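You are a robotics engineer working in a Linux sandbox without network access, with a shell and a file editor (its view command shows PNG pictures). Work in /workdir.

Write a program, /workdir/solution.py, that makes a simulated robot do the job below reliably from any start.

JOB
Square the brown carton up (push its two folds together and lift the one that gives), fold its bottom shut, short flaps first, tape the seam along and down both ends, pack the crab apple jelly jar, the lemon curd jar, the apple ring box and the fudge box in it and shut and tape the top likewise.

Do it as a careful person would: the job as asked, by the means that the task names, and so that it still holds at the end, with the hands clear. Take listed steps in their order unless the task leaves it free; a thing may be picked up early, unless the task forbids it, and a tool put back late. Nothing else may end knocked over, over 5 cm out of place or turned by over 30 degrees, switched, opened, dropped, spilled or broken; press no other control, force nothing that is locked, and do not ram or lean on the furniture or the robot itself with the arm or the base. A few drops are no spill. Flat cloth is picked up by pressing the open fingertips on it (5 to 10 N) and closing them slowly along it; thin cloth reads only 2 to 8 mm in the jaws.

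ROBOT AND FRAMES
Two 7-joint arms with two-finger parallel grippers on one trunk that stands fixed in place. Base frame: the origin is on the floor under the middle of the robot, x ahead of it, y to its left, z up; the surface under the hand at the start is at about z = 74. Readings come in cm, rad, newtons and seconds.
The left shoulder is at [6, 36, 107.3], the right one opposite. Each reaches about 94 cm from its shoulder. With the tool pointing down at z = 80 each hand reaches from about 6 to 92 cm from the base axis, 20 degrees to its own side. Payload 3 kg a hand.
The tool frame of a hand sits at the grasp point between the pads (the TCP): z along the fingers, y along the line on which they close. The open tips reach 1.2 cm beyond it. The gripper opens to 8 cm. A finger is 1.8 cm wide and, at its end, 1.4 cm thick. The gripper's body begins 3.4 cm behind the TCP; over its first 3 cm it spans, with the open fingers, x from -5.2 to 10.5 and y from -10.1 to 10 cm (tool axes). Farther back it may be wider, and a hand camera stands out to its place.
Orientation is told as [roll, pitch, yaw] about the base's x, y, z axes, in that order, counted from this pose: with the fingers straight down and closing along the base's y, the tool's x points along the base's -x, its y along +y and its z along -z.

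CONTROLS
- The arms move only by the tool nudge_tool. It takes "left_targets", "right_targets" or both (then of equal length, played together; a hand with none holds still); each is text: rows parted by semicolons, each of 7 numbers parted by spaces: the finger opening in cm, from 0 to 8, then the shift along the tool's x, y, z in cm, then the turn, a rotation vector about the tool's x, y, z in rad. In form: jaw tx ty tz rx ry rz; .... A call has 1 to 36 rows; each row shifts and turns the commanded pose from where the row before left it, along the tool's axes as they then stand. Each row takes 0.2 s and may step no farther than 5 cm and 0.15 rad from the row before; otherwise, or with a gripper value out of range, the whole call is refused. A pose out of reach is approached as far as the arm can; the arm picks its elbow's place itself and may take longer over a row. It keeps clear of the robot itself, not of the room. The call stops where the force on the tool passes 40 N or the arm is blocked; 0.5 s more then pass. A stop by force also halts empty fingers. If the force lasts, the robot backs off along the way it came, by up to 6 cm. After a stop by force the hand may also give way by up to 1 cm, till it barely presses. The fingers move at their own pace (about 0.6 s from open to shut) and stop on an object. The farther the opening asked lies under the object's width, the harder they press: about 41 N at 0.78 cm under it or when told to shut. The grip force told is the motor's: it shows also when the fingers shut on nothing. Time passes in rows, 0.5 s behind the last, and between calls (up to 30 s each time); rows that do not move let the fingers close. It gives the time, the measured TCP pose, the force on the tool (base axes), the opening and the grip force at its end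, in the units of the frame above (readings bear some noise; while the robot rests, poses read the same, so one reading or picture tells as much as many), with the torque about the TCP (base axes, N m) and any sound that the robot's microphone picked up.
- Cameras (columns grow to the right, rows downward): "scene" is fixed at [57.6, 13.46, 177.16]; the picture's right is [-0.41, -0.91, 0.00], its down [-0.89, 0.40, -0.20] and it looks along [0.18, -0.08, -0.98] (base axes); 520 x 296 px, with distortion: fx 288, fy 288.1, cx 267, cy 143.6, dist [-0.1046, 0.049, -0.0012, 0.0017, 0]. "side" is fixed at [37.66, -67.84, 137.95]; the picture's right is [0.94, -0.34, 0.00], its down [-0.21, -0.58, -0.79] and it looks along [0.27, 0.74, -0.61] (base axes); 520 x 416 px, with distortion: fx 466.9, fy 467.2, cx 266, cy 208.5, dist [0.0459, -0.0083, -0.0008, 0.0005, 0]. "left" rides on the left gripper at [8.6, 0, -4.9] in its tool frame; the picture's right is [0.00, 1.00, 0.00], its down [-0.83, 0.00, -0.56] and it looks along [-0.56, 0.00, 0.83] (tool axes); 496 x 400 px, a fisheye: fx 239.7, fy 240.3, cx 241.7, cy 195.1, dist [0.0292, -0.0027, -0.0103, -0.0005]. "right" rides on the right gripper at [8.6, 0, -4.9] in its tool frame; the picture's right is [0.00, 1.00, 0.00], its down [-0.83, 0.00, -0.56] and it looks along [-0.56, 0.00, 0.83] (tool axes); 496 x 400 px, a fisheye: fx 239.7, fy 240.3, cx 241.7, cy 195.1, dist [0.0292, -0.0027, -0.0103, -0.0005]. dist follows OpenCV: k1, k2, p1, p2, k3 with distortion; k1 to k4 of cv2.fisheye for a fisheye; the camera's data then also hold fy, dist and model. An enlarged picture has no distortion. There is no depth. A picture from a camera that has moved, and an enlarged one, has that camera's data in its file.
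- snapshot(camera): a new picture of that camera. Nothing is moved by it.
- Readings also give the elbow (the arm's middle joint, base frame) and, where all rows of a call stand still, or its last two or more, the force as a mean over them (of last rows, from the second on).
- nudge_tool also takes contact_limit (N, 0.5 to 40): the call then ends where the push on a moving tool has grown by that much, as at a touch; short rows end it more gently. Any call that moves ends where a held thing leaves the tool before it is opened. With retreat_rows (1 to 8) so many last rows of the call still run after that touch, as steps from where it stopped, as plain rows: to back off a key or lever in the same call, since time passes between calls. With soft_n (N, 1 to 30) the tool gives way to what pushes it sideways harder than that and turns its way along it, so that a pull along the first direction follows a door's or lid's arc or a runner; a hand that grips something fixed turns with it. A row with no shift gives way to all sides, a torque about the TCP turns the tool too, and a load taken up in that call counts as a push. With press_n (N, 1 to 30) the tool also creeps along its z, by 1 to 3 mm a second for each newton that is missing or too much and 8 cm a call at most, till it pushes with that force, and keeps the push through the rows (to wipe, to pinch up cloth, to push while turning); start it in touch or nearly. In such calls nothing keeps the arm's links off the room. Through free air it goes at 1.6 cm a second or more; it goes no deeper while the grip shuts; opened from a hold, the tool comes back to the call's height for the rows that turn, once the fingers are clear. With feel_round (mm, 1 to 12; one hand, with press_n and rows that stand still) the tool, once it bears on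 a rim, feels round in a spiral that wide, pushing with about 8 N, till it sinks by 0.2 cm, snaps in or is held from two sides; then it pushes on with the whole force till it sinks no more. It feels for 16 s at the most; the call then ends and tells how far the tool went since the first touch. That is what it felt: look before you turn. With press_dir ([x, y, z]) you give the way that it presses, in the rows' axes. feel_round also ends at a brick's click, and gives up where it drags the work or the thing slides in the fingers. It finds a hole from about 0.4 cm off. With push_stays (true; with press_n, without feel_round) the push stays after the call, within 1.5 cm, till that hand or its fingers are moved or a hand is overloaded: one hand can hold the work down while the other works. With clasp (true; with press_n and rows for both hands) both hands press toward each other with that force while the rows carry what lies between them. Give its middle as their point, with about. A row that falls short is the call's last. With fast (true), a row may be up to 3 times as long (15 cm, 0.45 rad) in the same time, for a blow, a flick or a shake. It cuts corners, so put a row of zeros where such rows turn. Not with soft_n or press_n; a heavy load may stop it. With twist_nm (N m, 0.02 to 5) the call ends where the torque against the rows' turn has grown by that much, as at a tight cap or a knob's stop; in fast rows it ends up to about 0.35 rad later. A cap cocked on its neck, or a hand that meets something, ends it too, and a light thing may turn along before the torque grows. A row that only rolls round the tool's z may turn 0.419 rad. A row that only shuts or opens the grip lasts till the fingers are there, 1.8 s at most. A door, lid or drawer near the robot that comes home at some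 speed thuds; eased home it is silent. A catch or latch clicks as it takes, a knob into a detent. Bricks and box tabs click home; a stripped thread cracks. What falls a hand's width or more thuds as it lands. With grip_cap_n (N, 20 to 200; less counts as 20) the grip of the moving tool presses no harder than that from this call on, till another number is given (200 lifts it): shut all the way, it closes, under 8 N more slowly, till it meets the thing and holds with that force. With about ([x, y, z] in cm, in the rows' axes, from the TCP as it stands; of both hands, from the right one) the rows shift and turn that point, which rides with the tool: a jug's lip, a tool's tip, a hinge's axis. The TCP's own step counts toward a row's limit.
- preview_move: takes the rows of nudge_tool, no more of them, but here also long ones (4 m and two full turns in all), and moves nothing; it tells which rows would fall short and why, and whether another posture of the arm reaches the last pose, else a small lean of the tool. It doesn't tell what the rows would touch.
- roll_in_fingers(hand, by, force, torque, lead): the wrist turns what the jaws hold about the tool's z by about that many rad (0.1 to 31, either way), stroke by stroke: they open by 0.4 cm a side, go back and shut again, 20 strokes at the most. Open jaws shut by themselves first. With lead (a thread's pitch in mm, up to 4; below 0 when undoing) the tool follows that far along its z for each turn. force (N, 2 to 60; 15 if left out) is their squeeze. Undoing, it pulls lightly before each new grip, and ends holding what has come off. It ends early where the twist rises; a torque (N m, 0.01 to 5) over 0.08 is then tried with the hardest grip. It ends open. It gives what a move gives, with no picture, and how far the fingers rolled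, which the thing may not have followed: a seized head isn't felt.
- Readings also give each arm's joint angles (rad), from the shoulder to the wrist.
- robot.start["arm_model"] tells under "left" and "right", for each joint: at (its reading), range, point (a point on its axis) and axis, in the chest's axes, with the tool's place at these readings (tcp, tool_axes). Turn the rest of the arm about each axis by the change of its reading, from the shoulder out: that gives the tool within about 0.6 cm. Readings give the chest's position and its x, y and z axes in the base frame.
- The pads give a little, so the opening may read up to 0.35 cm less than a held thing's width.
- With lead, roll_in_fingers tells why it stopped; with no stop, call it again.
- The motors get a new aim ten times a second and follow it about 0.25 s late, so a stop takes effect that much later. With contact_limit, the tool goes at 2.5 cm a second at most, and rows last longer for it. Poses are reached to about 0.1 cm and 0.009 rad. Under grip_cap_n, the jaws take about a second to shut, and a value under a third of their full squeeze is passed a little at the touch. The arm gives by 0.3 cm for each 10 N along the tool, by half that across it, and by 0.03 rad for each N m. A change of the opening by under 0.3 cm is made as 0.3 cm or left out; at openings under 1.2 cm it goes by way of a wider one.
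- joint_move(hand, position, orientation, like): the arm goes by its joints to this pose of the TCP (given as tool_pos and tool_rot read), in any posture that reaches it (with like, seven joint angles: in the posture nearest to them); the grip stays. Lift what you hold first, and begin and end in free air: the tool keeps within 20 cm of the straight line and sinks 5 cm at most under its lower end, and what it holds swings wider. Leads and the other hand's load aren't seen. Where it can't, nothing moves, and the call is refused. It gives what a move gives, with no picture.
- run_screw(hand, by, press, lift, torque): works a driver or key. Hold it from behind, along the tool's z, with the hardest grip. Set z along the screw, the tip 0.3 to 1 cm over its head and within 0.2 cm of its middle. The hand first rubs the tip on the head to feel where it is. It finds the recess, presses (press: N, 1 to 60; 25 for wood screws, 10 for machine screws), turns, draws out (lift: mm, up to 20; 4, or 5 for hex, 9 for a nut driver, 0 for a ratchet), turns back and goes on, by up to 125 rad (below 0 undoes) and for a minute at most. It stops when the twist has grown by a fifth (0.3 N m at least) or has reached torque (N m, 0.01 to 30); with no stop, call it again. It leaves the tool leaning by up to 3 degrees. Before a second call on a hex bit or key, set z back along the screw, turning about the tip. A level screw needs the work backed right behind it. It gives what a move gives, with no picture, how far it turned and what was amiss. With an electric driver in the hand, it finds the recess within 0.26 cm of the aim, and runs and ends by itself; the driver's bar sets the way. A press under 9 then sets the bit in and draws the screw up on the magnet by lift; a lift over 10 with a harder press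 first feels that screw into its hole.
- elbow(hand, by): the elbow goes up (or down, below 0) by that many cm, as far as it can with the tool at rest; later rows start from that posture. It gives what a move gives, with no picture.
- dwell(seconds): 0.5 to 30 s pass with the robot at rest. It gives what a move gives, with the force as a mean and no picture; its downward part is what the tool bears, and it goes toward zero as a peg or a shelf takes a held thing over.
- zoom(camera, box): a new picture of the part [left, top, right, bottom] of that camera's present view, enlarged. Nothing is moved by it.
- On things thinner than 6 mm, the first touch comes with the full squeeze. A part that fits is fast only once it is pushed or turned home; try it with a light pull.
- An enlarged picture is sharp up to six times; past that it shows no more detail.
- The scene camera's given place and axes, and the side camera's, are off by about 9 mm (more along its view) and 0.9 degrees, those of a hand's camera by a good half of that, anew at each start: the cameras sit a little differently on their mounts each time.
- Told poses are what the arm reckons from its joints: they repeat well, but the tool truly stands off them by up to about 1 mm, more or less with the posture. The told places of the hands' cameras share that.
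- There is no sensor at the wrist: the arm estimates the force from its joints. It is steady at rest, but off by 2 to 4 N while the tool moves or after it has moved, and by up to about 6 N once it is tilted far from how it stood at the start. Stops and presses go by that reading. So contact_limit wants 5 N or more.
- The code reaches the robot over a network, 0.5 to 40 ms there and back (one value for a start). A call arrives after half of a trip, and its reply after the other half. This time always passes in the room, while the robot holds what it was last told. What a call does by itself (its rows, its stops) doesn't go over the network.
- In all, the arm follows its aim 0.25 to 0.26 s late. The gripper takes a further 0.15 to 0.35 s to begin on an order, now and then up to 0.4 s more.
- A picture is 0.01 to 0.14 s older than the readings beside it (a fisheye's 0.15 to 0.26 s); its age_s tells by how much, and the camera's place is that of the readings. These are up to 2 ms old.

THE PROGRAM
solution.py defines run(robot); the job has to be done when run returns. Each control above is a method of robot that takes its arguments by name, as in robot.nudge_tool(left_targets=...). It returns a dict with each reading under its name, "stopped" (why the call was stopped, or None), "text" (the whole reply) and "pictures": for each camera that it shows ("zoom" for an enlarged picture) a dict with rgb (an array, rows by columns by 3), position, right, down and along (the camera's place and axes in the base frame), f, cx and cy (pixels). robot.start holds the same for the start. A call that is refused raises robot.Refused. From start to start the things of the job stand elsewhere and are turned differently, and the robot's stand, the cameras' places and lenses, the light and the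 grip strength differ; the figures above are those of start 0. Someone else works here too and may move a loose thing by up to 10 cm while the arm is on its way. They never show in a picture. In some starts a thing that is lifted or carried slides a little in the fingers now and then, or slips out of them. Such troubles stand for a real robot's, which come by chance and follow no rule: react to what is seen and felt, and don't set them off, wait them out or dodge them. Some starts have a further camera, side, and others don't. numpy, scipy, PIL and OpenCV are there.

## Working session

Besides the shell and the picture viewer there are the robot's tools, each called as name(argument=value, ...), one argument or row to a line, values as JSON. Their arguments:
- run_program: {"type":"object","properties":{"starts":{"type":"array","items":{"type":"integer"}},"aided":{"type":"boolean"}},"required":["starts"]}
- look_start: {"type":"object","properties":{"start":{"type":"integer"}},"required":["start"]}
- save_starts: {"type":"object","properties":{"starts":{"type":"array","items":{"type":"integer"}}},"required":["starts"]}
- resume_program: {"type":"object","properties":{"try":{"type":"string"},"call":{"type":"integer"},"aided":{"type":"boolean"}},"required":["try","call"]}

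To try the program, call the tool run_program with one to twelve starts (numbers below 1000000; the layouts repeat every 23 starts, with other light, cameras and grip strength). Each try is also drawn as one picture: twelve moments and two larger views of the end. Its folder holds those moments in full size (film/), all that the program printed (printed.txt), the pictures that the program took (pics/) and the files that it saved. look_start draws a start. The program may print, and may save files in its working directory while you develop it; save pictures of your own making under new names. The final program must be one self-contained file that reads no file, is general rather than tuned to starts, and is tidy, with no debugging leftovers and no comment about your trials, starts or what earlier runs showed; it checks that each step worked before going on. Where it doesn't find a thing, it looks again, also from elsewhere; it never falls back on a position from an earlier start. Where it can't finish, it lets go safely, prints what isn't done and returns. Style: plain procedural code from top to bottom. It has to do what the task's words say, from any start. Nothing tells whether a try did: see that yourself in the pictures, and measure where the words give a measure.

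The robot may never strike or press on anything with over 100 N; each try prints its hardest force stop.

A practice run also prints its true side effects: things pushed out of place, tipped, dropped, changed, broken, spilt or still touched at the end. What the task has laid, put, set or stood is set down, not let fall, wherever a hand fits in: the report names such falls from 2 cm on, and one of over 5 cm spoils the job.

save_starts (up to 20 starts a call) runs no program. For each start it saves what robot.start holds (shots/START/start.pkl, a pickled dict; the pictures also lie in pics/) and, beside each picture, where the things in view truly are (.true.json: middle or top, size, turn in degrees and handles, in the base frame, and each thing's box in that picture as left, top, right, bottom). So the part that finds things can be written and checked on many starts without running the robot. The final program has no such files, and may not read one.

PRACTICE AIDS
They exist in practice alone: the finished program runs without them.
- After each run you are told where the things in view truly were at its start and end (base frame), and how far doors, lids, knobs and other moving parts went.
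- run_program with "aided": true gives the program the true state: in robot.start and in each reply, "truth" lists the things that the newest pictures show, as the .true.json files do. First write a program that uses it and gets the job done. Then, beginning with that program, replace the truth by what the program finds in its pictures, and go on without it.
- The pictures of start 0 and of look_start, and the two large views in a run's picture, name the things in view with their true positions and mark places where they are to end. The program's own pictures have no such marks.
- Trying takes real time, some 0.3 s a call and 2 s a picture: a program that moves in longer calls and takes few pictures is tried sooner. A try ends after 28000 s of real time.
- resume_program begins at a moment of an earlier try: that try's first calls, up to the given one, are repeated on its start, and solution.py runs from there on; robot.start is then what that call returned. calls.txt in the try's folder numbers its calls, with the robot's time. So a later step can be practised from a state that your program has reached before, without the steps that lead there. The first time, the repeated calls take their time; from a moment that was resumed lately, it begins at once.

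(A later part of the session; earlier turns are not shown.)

View /tmp/a.png

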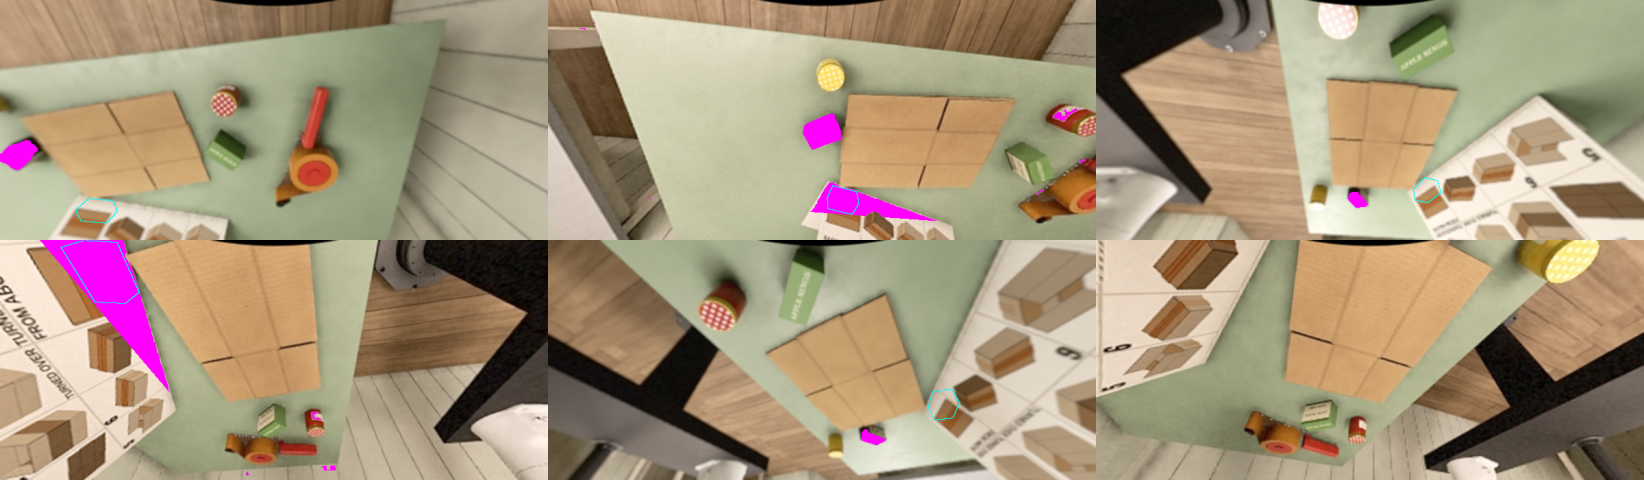

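```bash
cd /workdir; wc -l src/*.py; ls runs | tail -20
```

```text
  284 src/a_motion.py
  222 src/b2_find.py
  222 src/b_vision.py
  627 src/c_steps.py
  120 src/dbg.py
   32 src/main.py
   13 src/t1.py
   10 src/t10.py
   14 src/t2.py
   16 src/t3.py
   16 src/t4.py
   11 src/t5.py
   12 src/t6.py
   19 src/t7.py
   19 src/t8.py
   10 src/t9.py
 1647 total
057_start24
058_start24
059_start24
060_start24
061_start24
062_start24
063_start24
064_start24
065_start101
065_start102
065_start103
065_start104
066_start105
066_start106
066_start107
066_start108
066_start109
066_start110
066_start111
066_start112
```

```bash
cd /workdir; cat src/a_motion.py src/b_vision.py
```

```text
import math
import warnings

import cv2
import numpy as np
from scipy.ndimage import binary_fill_holes
from scipy.spatial import ConvexHull
from scipy.spatial.transform import Rotation as Rot

warnings.filterwarnings('ignore', message='Gimbal lock')

# Lengths are in cm and angles in degrees. A pose is (position, 3 x 3 matrix of the tool's axes).
HANDS = ('left', 'right')
SIDE = {'left': 1, 'right': -1}
UP = np.array([0.0, 0.0, 1.0])
DOWN = np.diag([-1.0, 1.0, -1.0])
TABLE = 74.0
TIP = 1.2                   # how far the fingertips reach beyond the TCP
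FINGER = 0.88               # half of a finger's width

# The carton. Its place is (x, y, yaw of its length); its flaps are counted from upright, inward.
LONG, SHORT, WALL, FLAP, CARD = 21.0, 15.0, 9.6, 7.5, 0.35
STEP, SLOT = 0.4, 0.3       # the short flaps are hinged so much lower; all flaps are so much narrower at each side
FLAT = 2.0                  # how far it gapes when flat
LYING, ON_FLAPS, ON_BASE = 0.0, 17.05, 9.8      # how it stands: the height of its upper hinges, if it has any

# The tape gun, in its own frame: x from the handle to the roller, y toward the roll, z up as it lies on the table.
GUN = 'tape gun'
HANDLE = 2.2                # its handle's thickness
GUN_AXIS = 2.9              # height of its middle plane as it lies
ROLL_AT, ROLLER_AT, ROLLER = np.array([13.1, 2.6, 0.0]), np.array([23.55, -3.35, 0.0]), 1.2
GRIP_AT = np.array([5.0, 0.0, 0.35])
GUN_TILT = 30.0             # so tilted, the hand's body rests on the handle and the gun cannot droop

# The goods, each with its spot in the carton (along, across, floor) and the hand's turn and lean there.
GOODS = {
    'fudge box': dict(size=(7.0, 4.5, 4.0), colour='purple', hand='right', spot=(0.3, 1.0, 0.4), turn=-90, lean=15),
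    'apple ring box': dict(size=(7.5, 4.0, 6.0), colour='green', hand='left', spot=(5.9, -1.0, 0.75), turn=-90, lean=0),
    'crab apple jelly jar': dict(size=(5.0, 5.0, 6.2), colour='red', hand='left', spot=(-5.5, -3.3, 0.75), turn=-90, lean=0),
    'lemon curd jar': dict(size=(5.0, 5.0, 6.2), colour='yellow', hand='right', spot=(-5.5, 3.3, 0.75), turn=90, lean=0),
}

S = {}                      # the robot, its newest readings, what it was last told and what it has found


class Failed(Exception):
    """A step did not work."""


# ---------------------------------------------------------------- geometry

def unit(v):
    v = np.asarray(v, float)
    return v / np.linalg.norm(v)


def sin(deg):
    return np.sin(np.radians(deg))


def cos(deg):
    return np.cos(np.radians(deg))


def rot(axis, deg):
    return Rot.from_rotvec(unit(axis) * math.radians(deg)).as_matrix()


def wrap(deg, period=360):
    return (deg + period / 2) % period - period / 2


def heading(deg):
    return np.array([cos(deg), sin(deg), 0.0])


def bearing(v):
    return math.degrees(math.atan2(v[1], v[0]))


def down(yaw):
    return rot(UP, yaw) @ DOWN


def frame(z, y):
    z = unit(z)
    y = unit(np.asarray(y, float) - z * (np.asarray(y, float) @ z))
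    return np.column_stack([np.cross(y, z), y, z])


def at(place, a, b, z):
    """The point a along and b across a place (x, y, yaw), z above the table."""
    return np.array([place[0], place[1], TABLE + z]) + a * heading(place[2]) + b * heading(place[2] + 90)


def shoulder(hand):
    return np.array([6.0, 36.0 * SIDE[hand], 107.3])


# ---------------------------------------------------------------- moving the arms

def call(control, **arguments):
    try:
        S['now'] = getattr(S['robot'], control)(**arguments)
    except S['robot'].Refused as refusal:
        raise Failed('the robot refused: %s' % refusal)
    S['heard'] += ' '.join(line for line in S['now']['text'].split('\n') if 'heard' in line)
    return S['now']


def pose(hand):
    now = S['now']
    return np.array(now[hand + '_tool_pos'], float), Rot.from_euler('xyz', now[hand + '_tool_rot']).as_matrix() @ DOWN


def force(hand):
    return np.array(S['now'][hand + '_contact_force'], float)


def gap(hand):
    return S['now'][hand + '_finger_gap']


def holds(hand):
    return S['jaw'][hand] == 0 and gap(hand) > 1.5


def wait(seconds):
    call('dwell', seconds=seconds)


def setup(robot):
    S.update(robot=robot, heard='', at={}, put_back={})
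    wait(0.5)
    S['cmd'] = {h: pose(h) for h in HANDS}
    S['jaw'] = {h: 8.0 for h in HANDS}


def rows(hand, poses):
    p0, r0 = S['cmd'][hand]
    out = []
    for p, r in poses:
        out.append('%.2f %.4f %.4f %.4f %.5f %.5f %.5f' % (
            S['jaw'][hand], *(r0.T @ (p - p0)), *Rot.from_matrix(r0.T @ r).as_rotvec()))
        p0, r0 = p, r
    return '; '.join(out)


def follow(paths, step=4.0, turn=0.14, jaw=None, **options):
    """Play the hands' paths (equally long lists of poses) together, in rows of at most step cm and turn rad."""
    for hand in paths:
        if jaw is not None:
            S['jaw'][hand] = jaw
    dense = {h: [] for h in paths}
    last = {h: S['cmd'][h] for h in paths}
    for goals in zip(*paths.values()):
        goal = dict(zip(paths, goals))
        spin = {h: Rot.from_matrix(last[h][1].T @ goal[h][1]).as_rotvec() for h in paths}
        n = math.ceil(max(max(np.linalg.norm(goal[h][0] - last[h][0]) / step, np.linalg.norm(spin[h]) / turn, 0.5)
                          for h in paths) - 1e-6)
        for h in paths:
            dense[h] += [(last[h][0] + (goal[h][0] - last[h][0]) * k / n,
                          last[h][1] @ Rot.from_rotvec(spin[h] * k / n).as_matrix()) for k in range(1, n + 1)]
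        last = goal
    for i in range(0, len(dense[hand]), 36):
        part = {h: dense[h][i:i + 36] for h in paths}
        reply = call('nudge_tool', **{h + '_targets': rows(h, part[h]) for h in paths}, **options)
        short = [line for line in reply['text'].split('\n') if 'short' in line]
        for h in paths:
            off = np.linalg.norm(pose(h)[0] - part[h][-1][0]) > 2.0
            S['cmd'][h] = pose(h) if reply['stopped'] or short or off or 'press_n' in options else part[h][-1]
        if reply['stopped'] and 'contact_limit' in options:
            break
        if reply['stopped'] or short:
            raise Failed('a move did not finish: %s' % (reply['stopped'] or short[0]))
    return reply


def go(hand, *poses, **options):
    return follow({hand: poses or [S['cmd'][hand]]}, **options)


def approach(paths, step=1.0):
    """Play paths on which the hands should meet nothing, and stop at once if they do."""
    if follow(paths, step=step, contact_limit=12)['stopped']:
        raise Failed('a hand met something on its way')


def both(poses, values, **options):
    """Move both hands through poses(side, value) for each of the values."""
    return follow({h: [poses(SIDE[h], v) for v in values] for h in HANDS}, **options)


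def shifted(hand, by):
    p, r = S['cmd'][hand]
    return p + by, r


def lean_and_yaw(hand, p, r):
    """Split an orientation into a lean and the yaw by which the wrist gets there."""
    axis = np.cross(-UP, r[:, 2])
    lean = axis / (np.linalg.norm(axis) + 1e-12) * math.acos(np.clip(-r[2, 2], -1, 1))
    yaw = bearing(-(Rot.from_rotvec(-lean).as_matrix() @ r)[:, 0])
    middle = bearing(p - shoulder(hand)) - 57 * SIDE[hand]
    return lean, middle + wrap(yaw - middle)


def arc(hand, goal, n=8):
    """A straight path to a pose on which the wrist turns the way that it has room for."""
    start = S['cmd'][hand]
    (lean0, yaw0), (lean1, yaw1) = lean_and_yaw(hand, *start), lean_and_yaw(hand, *goal)
    return [(start[0] + (goal[0] - start[0]) * t,
             Rot.from_rotvec(lean0 + (lean1 - lean0) * t).as_matrix() @ down(yaw0 + (yaw1 - yaw0) * t))
            for t in np.arange(1, n + 1) / n]


def within_reach(hand, p, r):
    """The pose, drawn toward the shoulder by as much as the arm is too short for it."""
    out = p - 20.7 * r[:, 2] - shoulder(hand)
    wrist = math.hypot(out @ r[:, 2], np.linalg.norm(np.cross(out, r[:, 2])) - 8.5)
    return p - max(0.0, wrist - 70.5) * 1.1 * heading(bearing(out)), r


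def travel(goals, height, **options):
    """Take the hands up to a height over the table, across, and down to their goals."""
    def high(p, r):
        return np.array([p[0], p[1], max(p[2], TABLE + height)]), r

    n = math.ceil(max(abs(lean_and_yaw(h, *g)[1] - lean_and_yaw(h, *S['cmd'][h])[1]) for h, g in goals.items()) / 48 + 0.01)
    paths = {}
    for hand, goal in goals.items():
        start = S['cmd'][hand]
        S['cmd'][hand] = high(*start)
        paths[hand] = [within_reach(hand, *via) for via in [high(*start)] + arc(hand, high(*goal), n)] + [goal]
        S['cmd'][hand] = start
    return follow(paths, **options)


def press(hand, newtons):
    """Push down with a force that stays until this hand moves again."""
    p, r = S['cmd'][hand]
    go(hand, *[(p, r)] * 10, press_n=newtons, press_dir=(r.T @ -UP).tolist(), push_stays=True)


def rest(*hands, swing=1.2):
    """Take hands out of the way. With more swing an arm keeps its elbow out from here on, which leaves room for the other."""
    goals = {h: (np.array([56.0, 30.0 * SIDE[h], TABLE + 32]), down(-30 * SIDE[h])) for h in hands or HANDS}
    travel(goals, 30)
    for hand, (p, r) in goals.items():
        if abs(S['now'][hand + '_joint angles'][2] - swing) > 0.25:
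            call('joint_move', hand=hand, position=p.tolist(), orientation=Rot.from_matrix(r @ DOWN).as_euler('xyz').tolist(),
                 like=[0.07 - swing, -0.15, swing, 2.2, 0.15 * swing, 1.05, -0.5])
            S['cmd'][hand] = pose(hand)


def back_off():
    """Lift both hands off whatever they bear on. A hand that carries something keeps it."""
    for hand in HANDS:
        try:
            p, r = S['cmd'][hand] = pose(hand)
            if not holds(hand):
                go(hand, jaw=min(8.0, gap(hand) + 2))
                p = p - 2.5 * r[:, 2]
            go(hand, (p, r), within_reach(hand, p + UP * np.clip(TABLE + 30 - p[2], 3, 14), r), step=1.5)
        except Failed as trouble:
            print('The %s hand is not clear: %s' % (hand, trouble))


def attempt(action, *arguments):
    """Tell whether an action ran to its end; if not, the hands back off."""
    try:
        action(*arguments)
    except Failed as trouble:
        print('Trouble: %s' % trouble)
        back_off()
        return False
    return True


def tries(failure, count=3):
    yield from range(count)
    raise Failed(failure)


# ---------------------------------------------------------------- pictures

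FOCAL, CENTRE, SIZE = 280.0, np.array([400.0, 190.0]), (800, 350)
SIGHT = 13.0                # a view is aimed so far above its camera's axis, which keeps the fingers out of it
CAMERA_AT, CAMERA_TILT = np.array([8.6, 0.0, -4.9]), 34.0
PIXELS = np.dstack([*((np.mgrid[:SIZE[1], :SIZE[0]][::-1] - CENTRE[:, None, None]) / FOCAL), np.ones(SIZE[::-1])])
RIM = 0.12                  # the card's edges show so much farther out than its folds
MOUNT = {hand: np.zeros(6) for hand in HANDS}       # by how much each camera is off its told place and axes


def make_view(hand, picture):
    """A hand camera's picture without its distortion, with its hues measured against the table's."""
    tilt = rot([1, 0, 0], SIGHT)
    ray = PIXELS @ tilt.T
    spread = np.hypot(ray[..., 0], ray[..., 1]) + 1e-9
    angle = np.arctan2(spread, ray[..., 2])
    scale = angle * np.polyval([*picture['dist'][::-1], 1], angle ** 2) / spread
    rgb = cv2.remap(picture['rgb'].astype(np.float32), np.float32(ray[..., 0] * scale * picture['f'] + picture['cx']),
                    np.float32(ray[..., 1] * scale * picture['fy'] + picture['cy']), cv2.INTER_CUBIC)
    rgb = cv2.GaussianBlur(np.maximum(rgb, 0), (0, 0), 0.7)
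    view = dict(hand=hand, rgb=rgb, eye=np.array(picture['position']),
                axes=tilt.T @ np.array([picture['right'], picture['down'], picture['along']]))
    level = np.log(cv2.GaussianBlur(rgb, (0, 0), 1.0) + 6)
    hue = level[..., [0, 2]] - level[..., [1]]
    x, y = on_plane(view, 0)
    green = (x > 58) & (x < 90) & (abs(y) < 55) & (hue.max(axis=2) < -0.05)
    if green.sum() > 3000:
        S['green', hand] = np.median(hue[green], axis=0), np.median(rgb[green, 1])
    view['red'], view['blue'] = np.moveaxis(hue - S['green', hand][0], 2, 0)
    view['light'] = rgb.max(axis=2)
    view['shade'] = np.clip(1 - view['light'] / S['green', hand][1], 0, 0.6)
    return view


def camera(view, mount=None):
    mount = MOUNT[view['hand']] if mount is None else mount
    return view['eye'] + mount[:3] @ view['axes'], Rot.from_rotvec(np.radians(mount[3:])).as_matrix() @ view['axes']


def project(view, points, mount=None):
    eye, axes = camera(view, mount)
    seen = (points - eye) @ axes.T
    return seen[..., :2] / np.maximum(seen[..., 2:], 0.5) * FOCAL + CENTRE


def on_plane(view, height):
    """For each pixel, the x and y that it shows at a height over the table."""
    eye, axes = camera(view)
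    ray = PIXELS @ axes
    return np.moveaxis(eye[:2] + ray[..., :2] * (TABLE + height - eye[2]) / np.minimum(ray[..., 2:], -1e-3), 2, 0)


def sample(image, pixels):
    pixels = np.float32(pixels)
    return cv2.remap(np.float32(image), pixels[..., 0], pixels[..., 1], cv2.INTER_LINEAR)


# ---------------------------------------------------------------- models: lists of prisms, each as its two end faces

def block(origin, axes, *spans):
    (x0, x1), (y0, y1), (z0, z1) = spans
    return origin + np.array([[[x0, y0, z], [x1, y0, z], [x1, y1, z], [x0, y1, z]] for z in (z0, z1)]) @ np.array(axes)


def drum(origin, axes, centre, radius, span):
    ring = np.arange(0, 360, 18)
    return origin + np.array([np.column_stack([centre[0] + radius * cos(ring), centre[1] + radius * sin(ring), ring * 0 + z])
                              for z in span]) @ np.array(axes)


def footing(place):
    return at(place, 0, 0, 0), (heading(place[2]), heading(place[2] + 90), UP)


def carton_walls(origin, along, across, axis, flaps, under):
    """The walls round an axis, with the flaps at the axis' end and at its start folded in by their angles."""
    corners = [origin + a * LONG / 2 * along + b * SHORT / 2 * across for a, b in ((1, -1), (1, 1), (-1, 1), (-1, -1), (1, -1))]
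    solids, thick = [], (-CARD / 2, CARD / 2)
    for k, angle in enumerate(flaps):
        run = unit(corners[k + 1] - corners[k])
        out = np.cross(run, axis)
        middle = (corners[k] + corners[k + 1] + CARD * out) / 2
        half, high = (LONG / 2 + RIM, WALL / 2) if k % 2 else (SHORT / 2 + RIM, WALL / 2 - STEP)
        solids.append(block(middle, (run, out, axis), (-half, half), thick, (-high, high)))
        for end, fold in ((axis, angle), (-axis, under)):
            solids.append(block(middle + high * end, (run, out * cos(fold) + end * sin(fold), end * cos(fold) - out * sin(fold)),
                                (SLOT - half, half - SLOT), thick, (0, FLAP + 2 * RIM)))
    return solids


def lying_carton(q):
    """The carton on a long wall: the place of its middle and the angle by which it is opened."""
    along = heading(q[2])
    across = UP * sin(q[3]) - along * cos(q[3])
    return carton_walls(at(q, 0, 0, CARD + SHORT / 2 * sin(q[3])), along, across, np.cross(along, UP), [0] * 4, 0)


def upright_carton(q, hinge):
    """The carton on its open or its shut flaps: its place, its skew and the angles of its upper flaps."""
    origin = at(q, 0, 0, hinge + RIM - WALL / 2)
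    return carton_walls(origin, heading(q[2]), heading(q[2] + 90 + q[3]), UP, q[4:], 0 if hinge == ON_FLAPS else 90)


def good_model(q, size):
    if size[0] == size[1]:
        return [drum(*footing(q), (0, 0), size[0] / 2 - 0.13, (0.15, size[2]))]
    return [block(*footing(q), (-size[0] / 2, size[0] / 2), (-size[1] / 2, size[1] / 2), (0, size[2]))]


def gun_model(origin, axes):
    return [block(origin, axes, (-6, 7), (-1.1, 1.1), (-1.5, 1.5)), drum(origin, axes, ROLL_AT, 3.8, (2.3, 2.5)),
            drum(origin, axes, ROLL_AT, 5.5, (-2.4, 2.4)), drum(origin, axes, ROLLER_AT, ROLLER, (-2.5, 2.5))]


def lying_gun(q):
    return gun_model(at(q, 0, 0, GUN_AXIS), footing(q)[1])


# ---------------------------------------------------------------- fitting models to views

def silhouette(view, solids, shrink=1):
    mask = np.zeros((SIZE[1] // shrink, SIZE[0] // shrink), np.uint8)
    for solid in solids:
        pixels = np.clip((project(view, solid.reshape(-1, 3)) + 0.5) / shrink - 0.5, -2000, 2000)
        cv2.fillConvexPoly(mask, cv2.convexHull(np.int32(pixels * 8)), 1, shift=3)
    return mask > 0


def cover(views, scores, model, q, steps):
    """Change the model's numbers in ever finer steps until its silhouettes cover the most score."""
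    scores = [cv2.resize(np.float32(score), (SIZE[0] // 2, SIZE[1] // 2), interpolation=cv2.INTER_AREA) for score in scores]

    def worth(numbers):
        solids = model(numbers)
        return sum(score[silhouette(view, solids, 2)].sum() for view, score in zip(views, scores))

    q = np.array(q, float)
    best = worth(q)
    for scale in (1, 0.5, 0.25, 0.12):
        for _ in range(8):
            before = best
            for change in np.vstack([np.diag(steps), -np.diag(steps)]) * scale:
                if change.any() and (value := worth(q + change)) > best:
                    q, best = q + change, value
            if best == before:
                break
    return q, best


def visible(view, points, solids):
    """Which of the points lie in the view with none of the solids before them."""
    eye, pixels = camera(view)[0], project(view, points)
    seen = np.all((pixels > 12) & (pixels < np.array(SIZE) - 12), axis=1)
    for solid in solids:
        planes = ConvexHull(solid.reshape(-1, 3)).equations
        rate = (points - eye) @ planes[:, :3].T
        reach = -(planes[:, :3] @ eye + planes[:, 3] + 0.01) / np.where(abs(rate) < 1e-9, 1e-9, rate)
        seen &= np.where(rate < 0, reach, 0).max(axis=1) > np.where(rate >= 0, reach, 1).min(axis=1).clip(None, 1)
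    return seen


def edge_points(view, solids):
    """Points on the edges that the view shows, as the two corners that they lie between and their share of the way."""
    corners = np.vstack([solid.reshape(-1, 3) for solid in solids])
    pairs, first = [], 0
    for solid in solids:
        n = solid.shape[1]
        pairs += [(first + face + k, first + face + (k + 1) % n) for face in (0, n) for k in range(n)]
        pairs += [(first + k, first + n + k) for k in range(n) if n == 4]
        first += 2 * n
    pairs = np.array(pairs)
    counts = np.rint(np.linalg.norm(corners[pairs[:, 0]] - corners[pairs[:, 1]], axis=1) / 0.8).astype(int)
    share = np.concatenate([(np.arange(n) + 0.5) / max(n, 1) for n in counts])[:, None]
    start, end = np.repeat(pairs, counts, axis=0).T
    seen = visible(view, corners[start] * (1 - share) + corners[end] * share, solids)
    return start[seen], end[seen], share[seen]


def square_to(runs):
    return runs[:, ::-1] * [1, -1] / (np.linalg.norm(runs, axis=1, keepdims=True) + 1e-9)


def edge_offsets(view, pixels, normals, sigma):
    """How far along its normal each point lies from the picture's edges nearby, and how sure that is."""
    offsets = np.arange(-math.ceil(2.5 * sigma) - 2, math.ceil(2.5 * sigma) + 3)
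    line = pixels[:, None] + offsets[None, :, None] * normals[:, None]
    beside = 1.5 * normals[:, None, ::-1] * [1, -1]
    level = np.log(sum(sample(view['rgb'], line + k * beside) for k in (-1, 0, 1)) / 3 + 20)
    slope = level[:, 2:] - level[:, :-2]
    mean = slope.mean(axis=2)
    strength = np.sqrt(mean ** 2 + 3 * ((slope - mean[..., None]) ** 2).sum(axis=2))
    before, here, after = strength[:, :-2], strength[:, 1:-1], strength[:, 2:]
    where = offsets[2:-2] + np.clip((before - after) / np.minimum(before - 2 * here + after, -1e-6) / 2, -0.5, 0.5)
    weight = ((here > before) & (here >= after)) * np.minimum(here / 0.25, 1) ** 2 * np.exp(-where ** 2 / (2 * sigma ** 2))
    total = weight.sum(axis=1)
    return (weight * where).sum(axis=1) / (total + 1e-9), total / (total + 0.15)


def fit_edges(views, model, q, doubt, sigmas=(4, 3, 2, 2, 1.4, 1.4, 1, 1), mount=None):
    """Move the model's edges onto those in the views; doubt tells how far each number may be off. Gives the share of edges found too."""
    q, start_q, doubt = np.array(q, float), np.array(q, float), np.array(doubt, float)
    for sigma in sigmas:
        variants = [q] + list(q + 0.01 * np.diag(doubt))
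        corners = [np.vstack([solid.reshape(-1, 3) for solid in model(v)]) for v in variants]
        normal_matrix, right_side, found = np.eye(len(q)), (start_q - q) / doubt, []
        for view in views:
            start, end, share = edge_points(view, model(q))
            if not len(start):
                continue
            pixels = np.array([project(view, c[start] * (1 - share) + c[end] * share, mount and mount(view, v))
                               for c, v in zip(corners, variants)])
            run = project(view, corners[0][start] * (0.99 - share) + corners[0][end] * (share + 0.01), mount and mount(view, q)) - pixels[0]
            normals = square_to(run)
            offset, sure = edge_offsets(view, pixels[0], normals, sigma)
            effect = ((pixels[1:] - pixels[0]) * normals).sum(axis=2) / 0.01
            normal_matrix += effect * sure @ effect.T / (3 * sigma) ** 2
            right_side += effect * sure @ offset / (3 * sigma) ** 2
            found.append(sure)
        q += np.linalg.solve(normal_matrix, right_side) * doubt
    return q, np.concatenate(found).mean() if found else 0.0
```

```bash
cd /workdir; cat src/b2_find.py
```

```text
# ---------------------------------------------------------------- finding things

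GRID = np.dstack([*np.mgrid[40:101, -80:81], np.full((61, 161), TABLE)])      # the table's plane, cm by cm


def view_pose(eye, target):
    sight = np.asarray(target, float) - eye
    r = frame(sight, np.cross(UP, sight)) @ rot([0, 1, 0], CAMERA_TILT - SIGHT)
    return eye - r @ CAMERA_AT, r


def look(*hands):
    wait(0.5)
    for hand in HANDS:
        if np.linalg.norm(pose(hand)[0] - S['cmd'][hand][0]) > 0.15 and S['jaw'][hand] > 0:
            S['cmd'][hand] = pose(hand)
    return [make_view(h, S['robot'].snapshot(camera=h)['pictures'][h]) for h in hands or HANDS]


def look_round(higher):
    """Views of the whole table, from three places for each hand."""
    views = []
    for eye, target in (((52, 32, 40), (72, 30, 0)), ((66, 28, 32), (71, -2, 0)), ((82, 27, 30), (69, 0, 0))):
        eye, target = np.add(eye, [-higher, higher / 2, TABLE + higher]), np.add(target, [0, higher, TABLE])
        travel({h: within_reach(h, *view_pose(eye * [1, SIDE[h], 1], target * [1, SIDE[h], 1])) for h in HANDS}, 28, jaw=8)
        views += look()
    return views


def coloured(view, colour):
    red, blue = view['red'], view['blue']
    return (view['light'] > 14) & {
        'table': lambda: (red > -0.12) & (red < 0.07 + 0.3 * blue) & (abs(blue) < 0.24),
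        'brown': lambda: (red > 0.2) & (red < 0.7) & (blue < -0.02) & (red > 0.15 - 0.3 * blue),
        'orange': lambda: (red > 0.55) & (red < 1.05) & (blue < -0.6) & (red > 0.3 - 0.25 * blue),
        'red': lambda: (red > 0.33) & (red * view['light'] > 32) & (blue > 0.37 - 0.62 * red) & (blue < 0.2 + 0.2 * red),
        'yellow': lambda: (red > 0.07) & (red < 0.17 - 0.25 * blue) & (blue < -0.3),
        'green': lambda: (red < -0.05) & (red < 0.03 + 0.3 * blue) & (blue < -0.13 - 0.5 * view['shade']),
        'purple': lambda: (red > 0.2) & (blue > 0.33) & (blue > 0.7 * red),
    }[colour]()


def over_table(view, height=0):
    x, y = on_plane(view, height)
    near, right, left = S['table']
    return (x > near) & (x < near + 42) & (y > right) & (y < left)


def on_grid(views, masks, height):
    """For each point of the grid, the share of the views seeing it in which it lies in the mask. Near views count most."""
    hits, seen = 0, 0
    for view, mask in zip(views, masks):
        pixels, weight = project(view, GRID + height * UP), np.linalg.norm(GRID - view['eye'], axis=2) ** -3
        hits = hits + weight * sample(cv2.blur(np.float32(mask), (3, 3)), pixels)
        seen = seen + weight * sample(view['light'] > 3, pixels)
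    return hits / np.maximum(seen, 1e-7)


def densest(views, masks, height, radius, count=1):
    """The spots on the table, at a height over it, round which the masks lie densest."""
    density = cv2.GaussianBlur(on_grid(views, masks, height), (0, 0), radius / 2)
    peaks = (density == cv2.dilate(density, np.ones((7, 7)))) & (density >= 0.3 * density.max())
    return GRID[peaks][np.argsort(-density[peaks])[:count], :2]


def find_table(views):
    """The table's near edge and its ends, and how far each point of the grid is from anything but bare table."""
    bare = np.uint8(on_grid(views, [coloured(v, 'table') for v in views], 0) > 0.45)
    _, labels, stats, _ = cv2.connectedComponentsWithStats(cv2.morphologyEx(bare, cv2.MORPH_OPEN, np.ones((3, 3))))
    top = np.isin(labels, [k for k, area in enumerate(stats[:, 4]) if k and area > 400])
    if not top.any():
        raise Failed('the table is not to be seen')
    x, y = np.where(top, GRID[..., 0], 999), np.where(top, GRID[..., 1], np.nan)[22:45]
    S['table'] = np.percentile(x.min(axis=0)[top.any(axis=0)], 35), np.nanpercentile(np.nanmin(y, axis=1), 20), np.nanpercentile(np.nanmax(y, axis=1), 80)
    S['room'] = cv2.distanceTransform(np.pad(np.uint8(top), 1), cv2.DIST_L2, 5)[1:-1, 1:-1]


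def best_cover(views, scores, model, starts, steps):
    return max((cover(views, scores, model, q, steps) for q in starts), key=lambda result: result[1])[0]


def share_of(views, masks, solids):
    inside = [silhouette(view, solids) for view in views]
    return sum((mask & area).sum() for mask, area in zip(masks, inside)) / max(sum(area.sum() for area in inside), 400)


def find_gun(views):
    """The gun is known by its red parts: the handle and the hub of the roll."""
    def red_parts(q):
        return lying_gun([*(q[:2] - (rot(UP, q[2]) @ ROLL_AT)[:2]), q[2]])[:2]

    red = [coloured(v, 'red') & over_table(v, 4) for v in views]
    starts = [[*hub, yaw] for hub in densest(views, red, 5, 6, 3) for yaw in range(-80, 81, 20)]
    place = best_cover(views, [np.where(mask, 1.0, -0.5) for mask in red], red_parts, starts, [1, 1, 5])
    place[:2] -= (rot(UP, place[2]) @ ROLL_AT)[:2]
    place, _ = fit_edges(views, lying_gun, place, [0.5, 0.5, 2])
    return place if min(share_of(views, red, [part]) for part in lying_gun(place)[:2]) > 0.45 else None


def own_colour(name, view):
    """Where a view shows a good's colour, with its lettering and pattern filled in."""
    return binary_fill_holes(cv2.morphologyEx(np.uint8(coloured(view, GOODS[name]['colour'])), cv2.MORPH_CLOSE, np.ones((5, 5))))


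def find_good(name, views):
    def model(q):
        return good_model(q, size)

    size = GOODS[name]['size']
    own = telling = [own_colour(name, v) & over_table(v, 3) for v in views]
    if GOODS[name]['colour'] == 'red':
        gun = find_gun(views)
        gun = lying_gun(S['at'][GUN] if gun is None else gun)
        telling = [mask & (cv2.dilate(np.uint8(silhouette(v, gun)), np.ones((9, 9))) == 0) for v, mask in zip(views, own)]
    bare = [(coloured(v, 'table') | (cv2.erode(np.uint8(coloured(v, 'brown')), np.ones((7, 7))) > 0)) & ~mask for v, mask in zip(views, own)]
    scores = [np.where(mask, 1.0, np.where(other, -1.0, 0.1)) for mask, other in zip(telling, bare)]
    turn = 0 if size[0] == size[1] else 12
    starts = [[*middle, yaw] for middle in densest(views, telling, size[2] * 0.6, 4, 2) for yaw in range(0, 180, 45 if turn else 180)]
    place, _ = fit_edges(views, model, best_cover(views, scores, model, starts, [1, 1, turn]), [0.3, 0.3, 4], sigmas=(3, 2, 2, 1.4))
    S['shares'] = share_of(views, telling, model(place)), share_of(views, bare, model(place))  # DEV
    return place if share_of(views, telling, model(place)) > 0.22 and share_of(views, bare, model(place)) < 0.18 else None


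def locate(name, views):
    """Find the gun or a good in the views, or else by looking round the table."""
    for higher in tries('the %s is not to be found' % name, 4):
        if higher:
            views = look_round(3 * higher)
        place = find_gun(views) if name == GUN else find_good(name, views)
        if place is not None:
            S['at'][name] = place
            return place


def is_packed(name, views, q):
    length, width, height = GOODS[name]['size']
    inside = block(*footing(q), (-LONG / 2, LONG / 2), (-SHORT / 2, SHORT / 2), (height, height + 0.5))
    print('packed', name, share_of(views, [own_colour(name, v) for v in views], [inside]) * LONG * SHORT / length / width)
    return share_of(views, [own_colour(name, v) for v in views], [inside]) * LONG * SHORT > 0.22 * length * width


def carton_scores(views):
    scores = []
    for view in views:
        card = coloured(view, 'brown') | coloured(view, 'orange')
        scores.append(np.where(card, over_table(view), np.where(coloured(view, 'table'), -1.0, -0.3)))
    return scores


def calibrate(views):
    """Find the flat carton and, from how it looks from all sides, how each camera sits on its hand."""
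    def model(q):
        return lying_carton([*q[:3], FLAT])

    def mount(view, q):
        return q[3:9] if view['hand'] == 'left' else q[9:]

    middle = densest(views, [coloured(v, 'brown') & over_table(v) for v in views], 1, 16)[0]
    place = best_cover(views, carton_scores(views), model, [[*middle, yaw] for yaw in (60, 90, 120)], [2, 2, 6])
    q, found = fit_edges(views, model, [*place, *np.zeros(12)], [1, 1, 2] + [0.4] * 12, (7, 6, 5, 4, 3, 3, 2, 2, 1.4, 1.4, 1, 1), mount)
    MOUNT.update(left=q[3:9], right=q[9:])
    return np.array([*q[:3], FLAT]), found + agreement(views, model(q)) - 1


def flap_angle(views, scores, q, hinge, k):
    """Try one flap at all angles and give that at which its rim lies on edges and its face on card."""
    angles = np.arange(-96, 91, 3)
    others = [solid for n, solid in enumerate(upright_carton(q, hinge)) if n != 3 * k + 1]
    flaps = np.array([upright_carton([*q[:4 + k], angle, *q[5 + k:]], hinge)[3 * k + 1] for angle in angles])
    root, tip = (flaps[:, :, :2] + flaps[:, :, :1:-1]).transpose(1, 2, 0, 3) / 2
    share = np.linspace(0.15, 0.9, 10)[:, None, None]
    rim, ahead = (np.concatenate([a + (b - a) * t for a, b in ((root[0], tip[0]), (root[1], tip[1]), tip)]).reshape(-1, 3)
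                  for t in (share, share + 0.01))
    worth = np.zeros(len(angles))
    for view, score in zip(views, scores):
        pixels = project(view, rim)
        sure = edge_offsets(view, pixels, square_to(project(view, ahead) - pixels), 1.6)[1]
        worth += (visible(view, rim, others) * (sure - 0.4)).reshape(-1, len(angles)).sum(axis=0)
        left = np.where(silhouette(view, others, 2), 0, score[::2, ::2])
        worth += [left[silhouette(view, [flap], 2)].sum() / 100 for flap in flaps]
    return angles[(worth - 2.0 * (abs(angles - q[4 + k]) > 12)).argmax()]


def agreement(views, solids):
    """How well a model of the carton fits: the share of it that shows card, less the card on the table that it leaves out."""
    inside = [silhouette(view, solids) for view in views]
    halo = [cv2.dilate(np.uint8(area), np.ones((41, 41))) > area for area in inside]
    scores = carton_scores(views)
    wrong = sum((area & (score == -1)).sum() + (ring & (score == 1)).sum() for area, ring, score in zip(inside, halo, scores))
    return 1 - wrong / max(sum(area.sum() for area in inside), 1)


def find_carton(views, guess, hinge):
    """Fit the carton from a guess on. Gives its numbers and how well they fit."""
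    def model(q):
        return upright_carton(q, hinge) if hinge else lying_carton(q)

    scores = carton_scores(views)
    steps, doubt = ([2, 2, 6, 0, 0, 0, 0, 0], [0.5, 0.5, 2, 2, 5, 5, 5, 5]) if hinge else ([2, 2, 6, 10], [0.5, 0.5, 2, 3])
    q = guess
    for _ in range(3):
        q, found = fit_edges(views, model, cover(views, scores, model, q, steps)[0], doubt)
        scanned = q.copy()
        for k in (1, 3, 0, 2) if hinge else ():
            scanned[4 + k] = flap_angle(views, scores, scanned, hinge, k)
        if abs(scanned - q).max() < 8:
            break
        q = scanned
    return q, found + agreement(views, model(q)) - 1


def is_taped(views, q, hinge):
    """Whether, along the seam and down each end, both halves of the tape's track differ from the card beside it."""
    def contrast(view, a, z, run):
        points = np.array([[at(q, a, b + db, hinge + z) + d * run for db in (-0.3, 0, 0.3) for d in (-0.5, 0, 0.5)] for b in (-1.1, -3.9, 1.1, 3.9)])
        level = np.log(sample(view['rgb'], project(view, points)).mean(axis=1) + 20)
        return np.linalg.norm(level[::2] - level[1::2], axis=1).min()

    seam = [max(contrast(view, a, CARD, heading(q[2])) for view in views) for a in range(-9, 10)]
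    ends = [np.median([contrast(view, side * (LONG / 2 + CARD), -z, UP) for z in (2, 3, 4)]) for side, view in zip((1, -1), views)]
    print('tape', np.round(min(seam), 2), np.round(ends, 2))
    return min(seam) > 0.2 and min(ends) > 0.09
```

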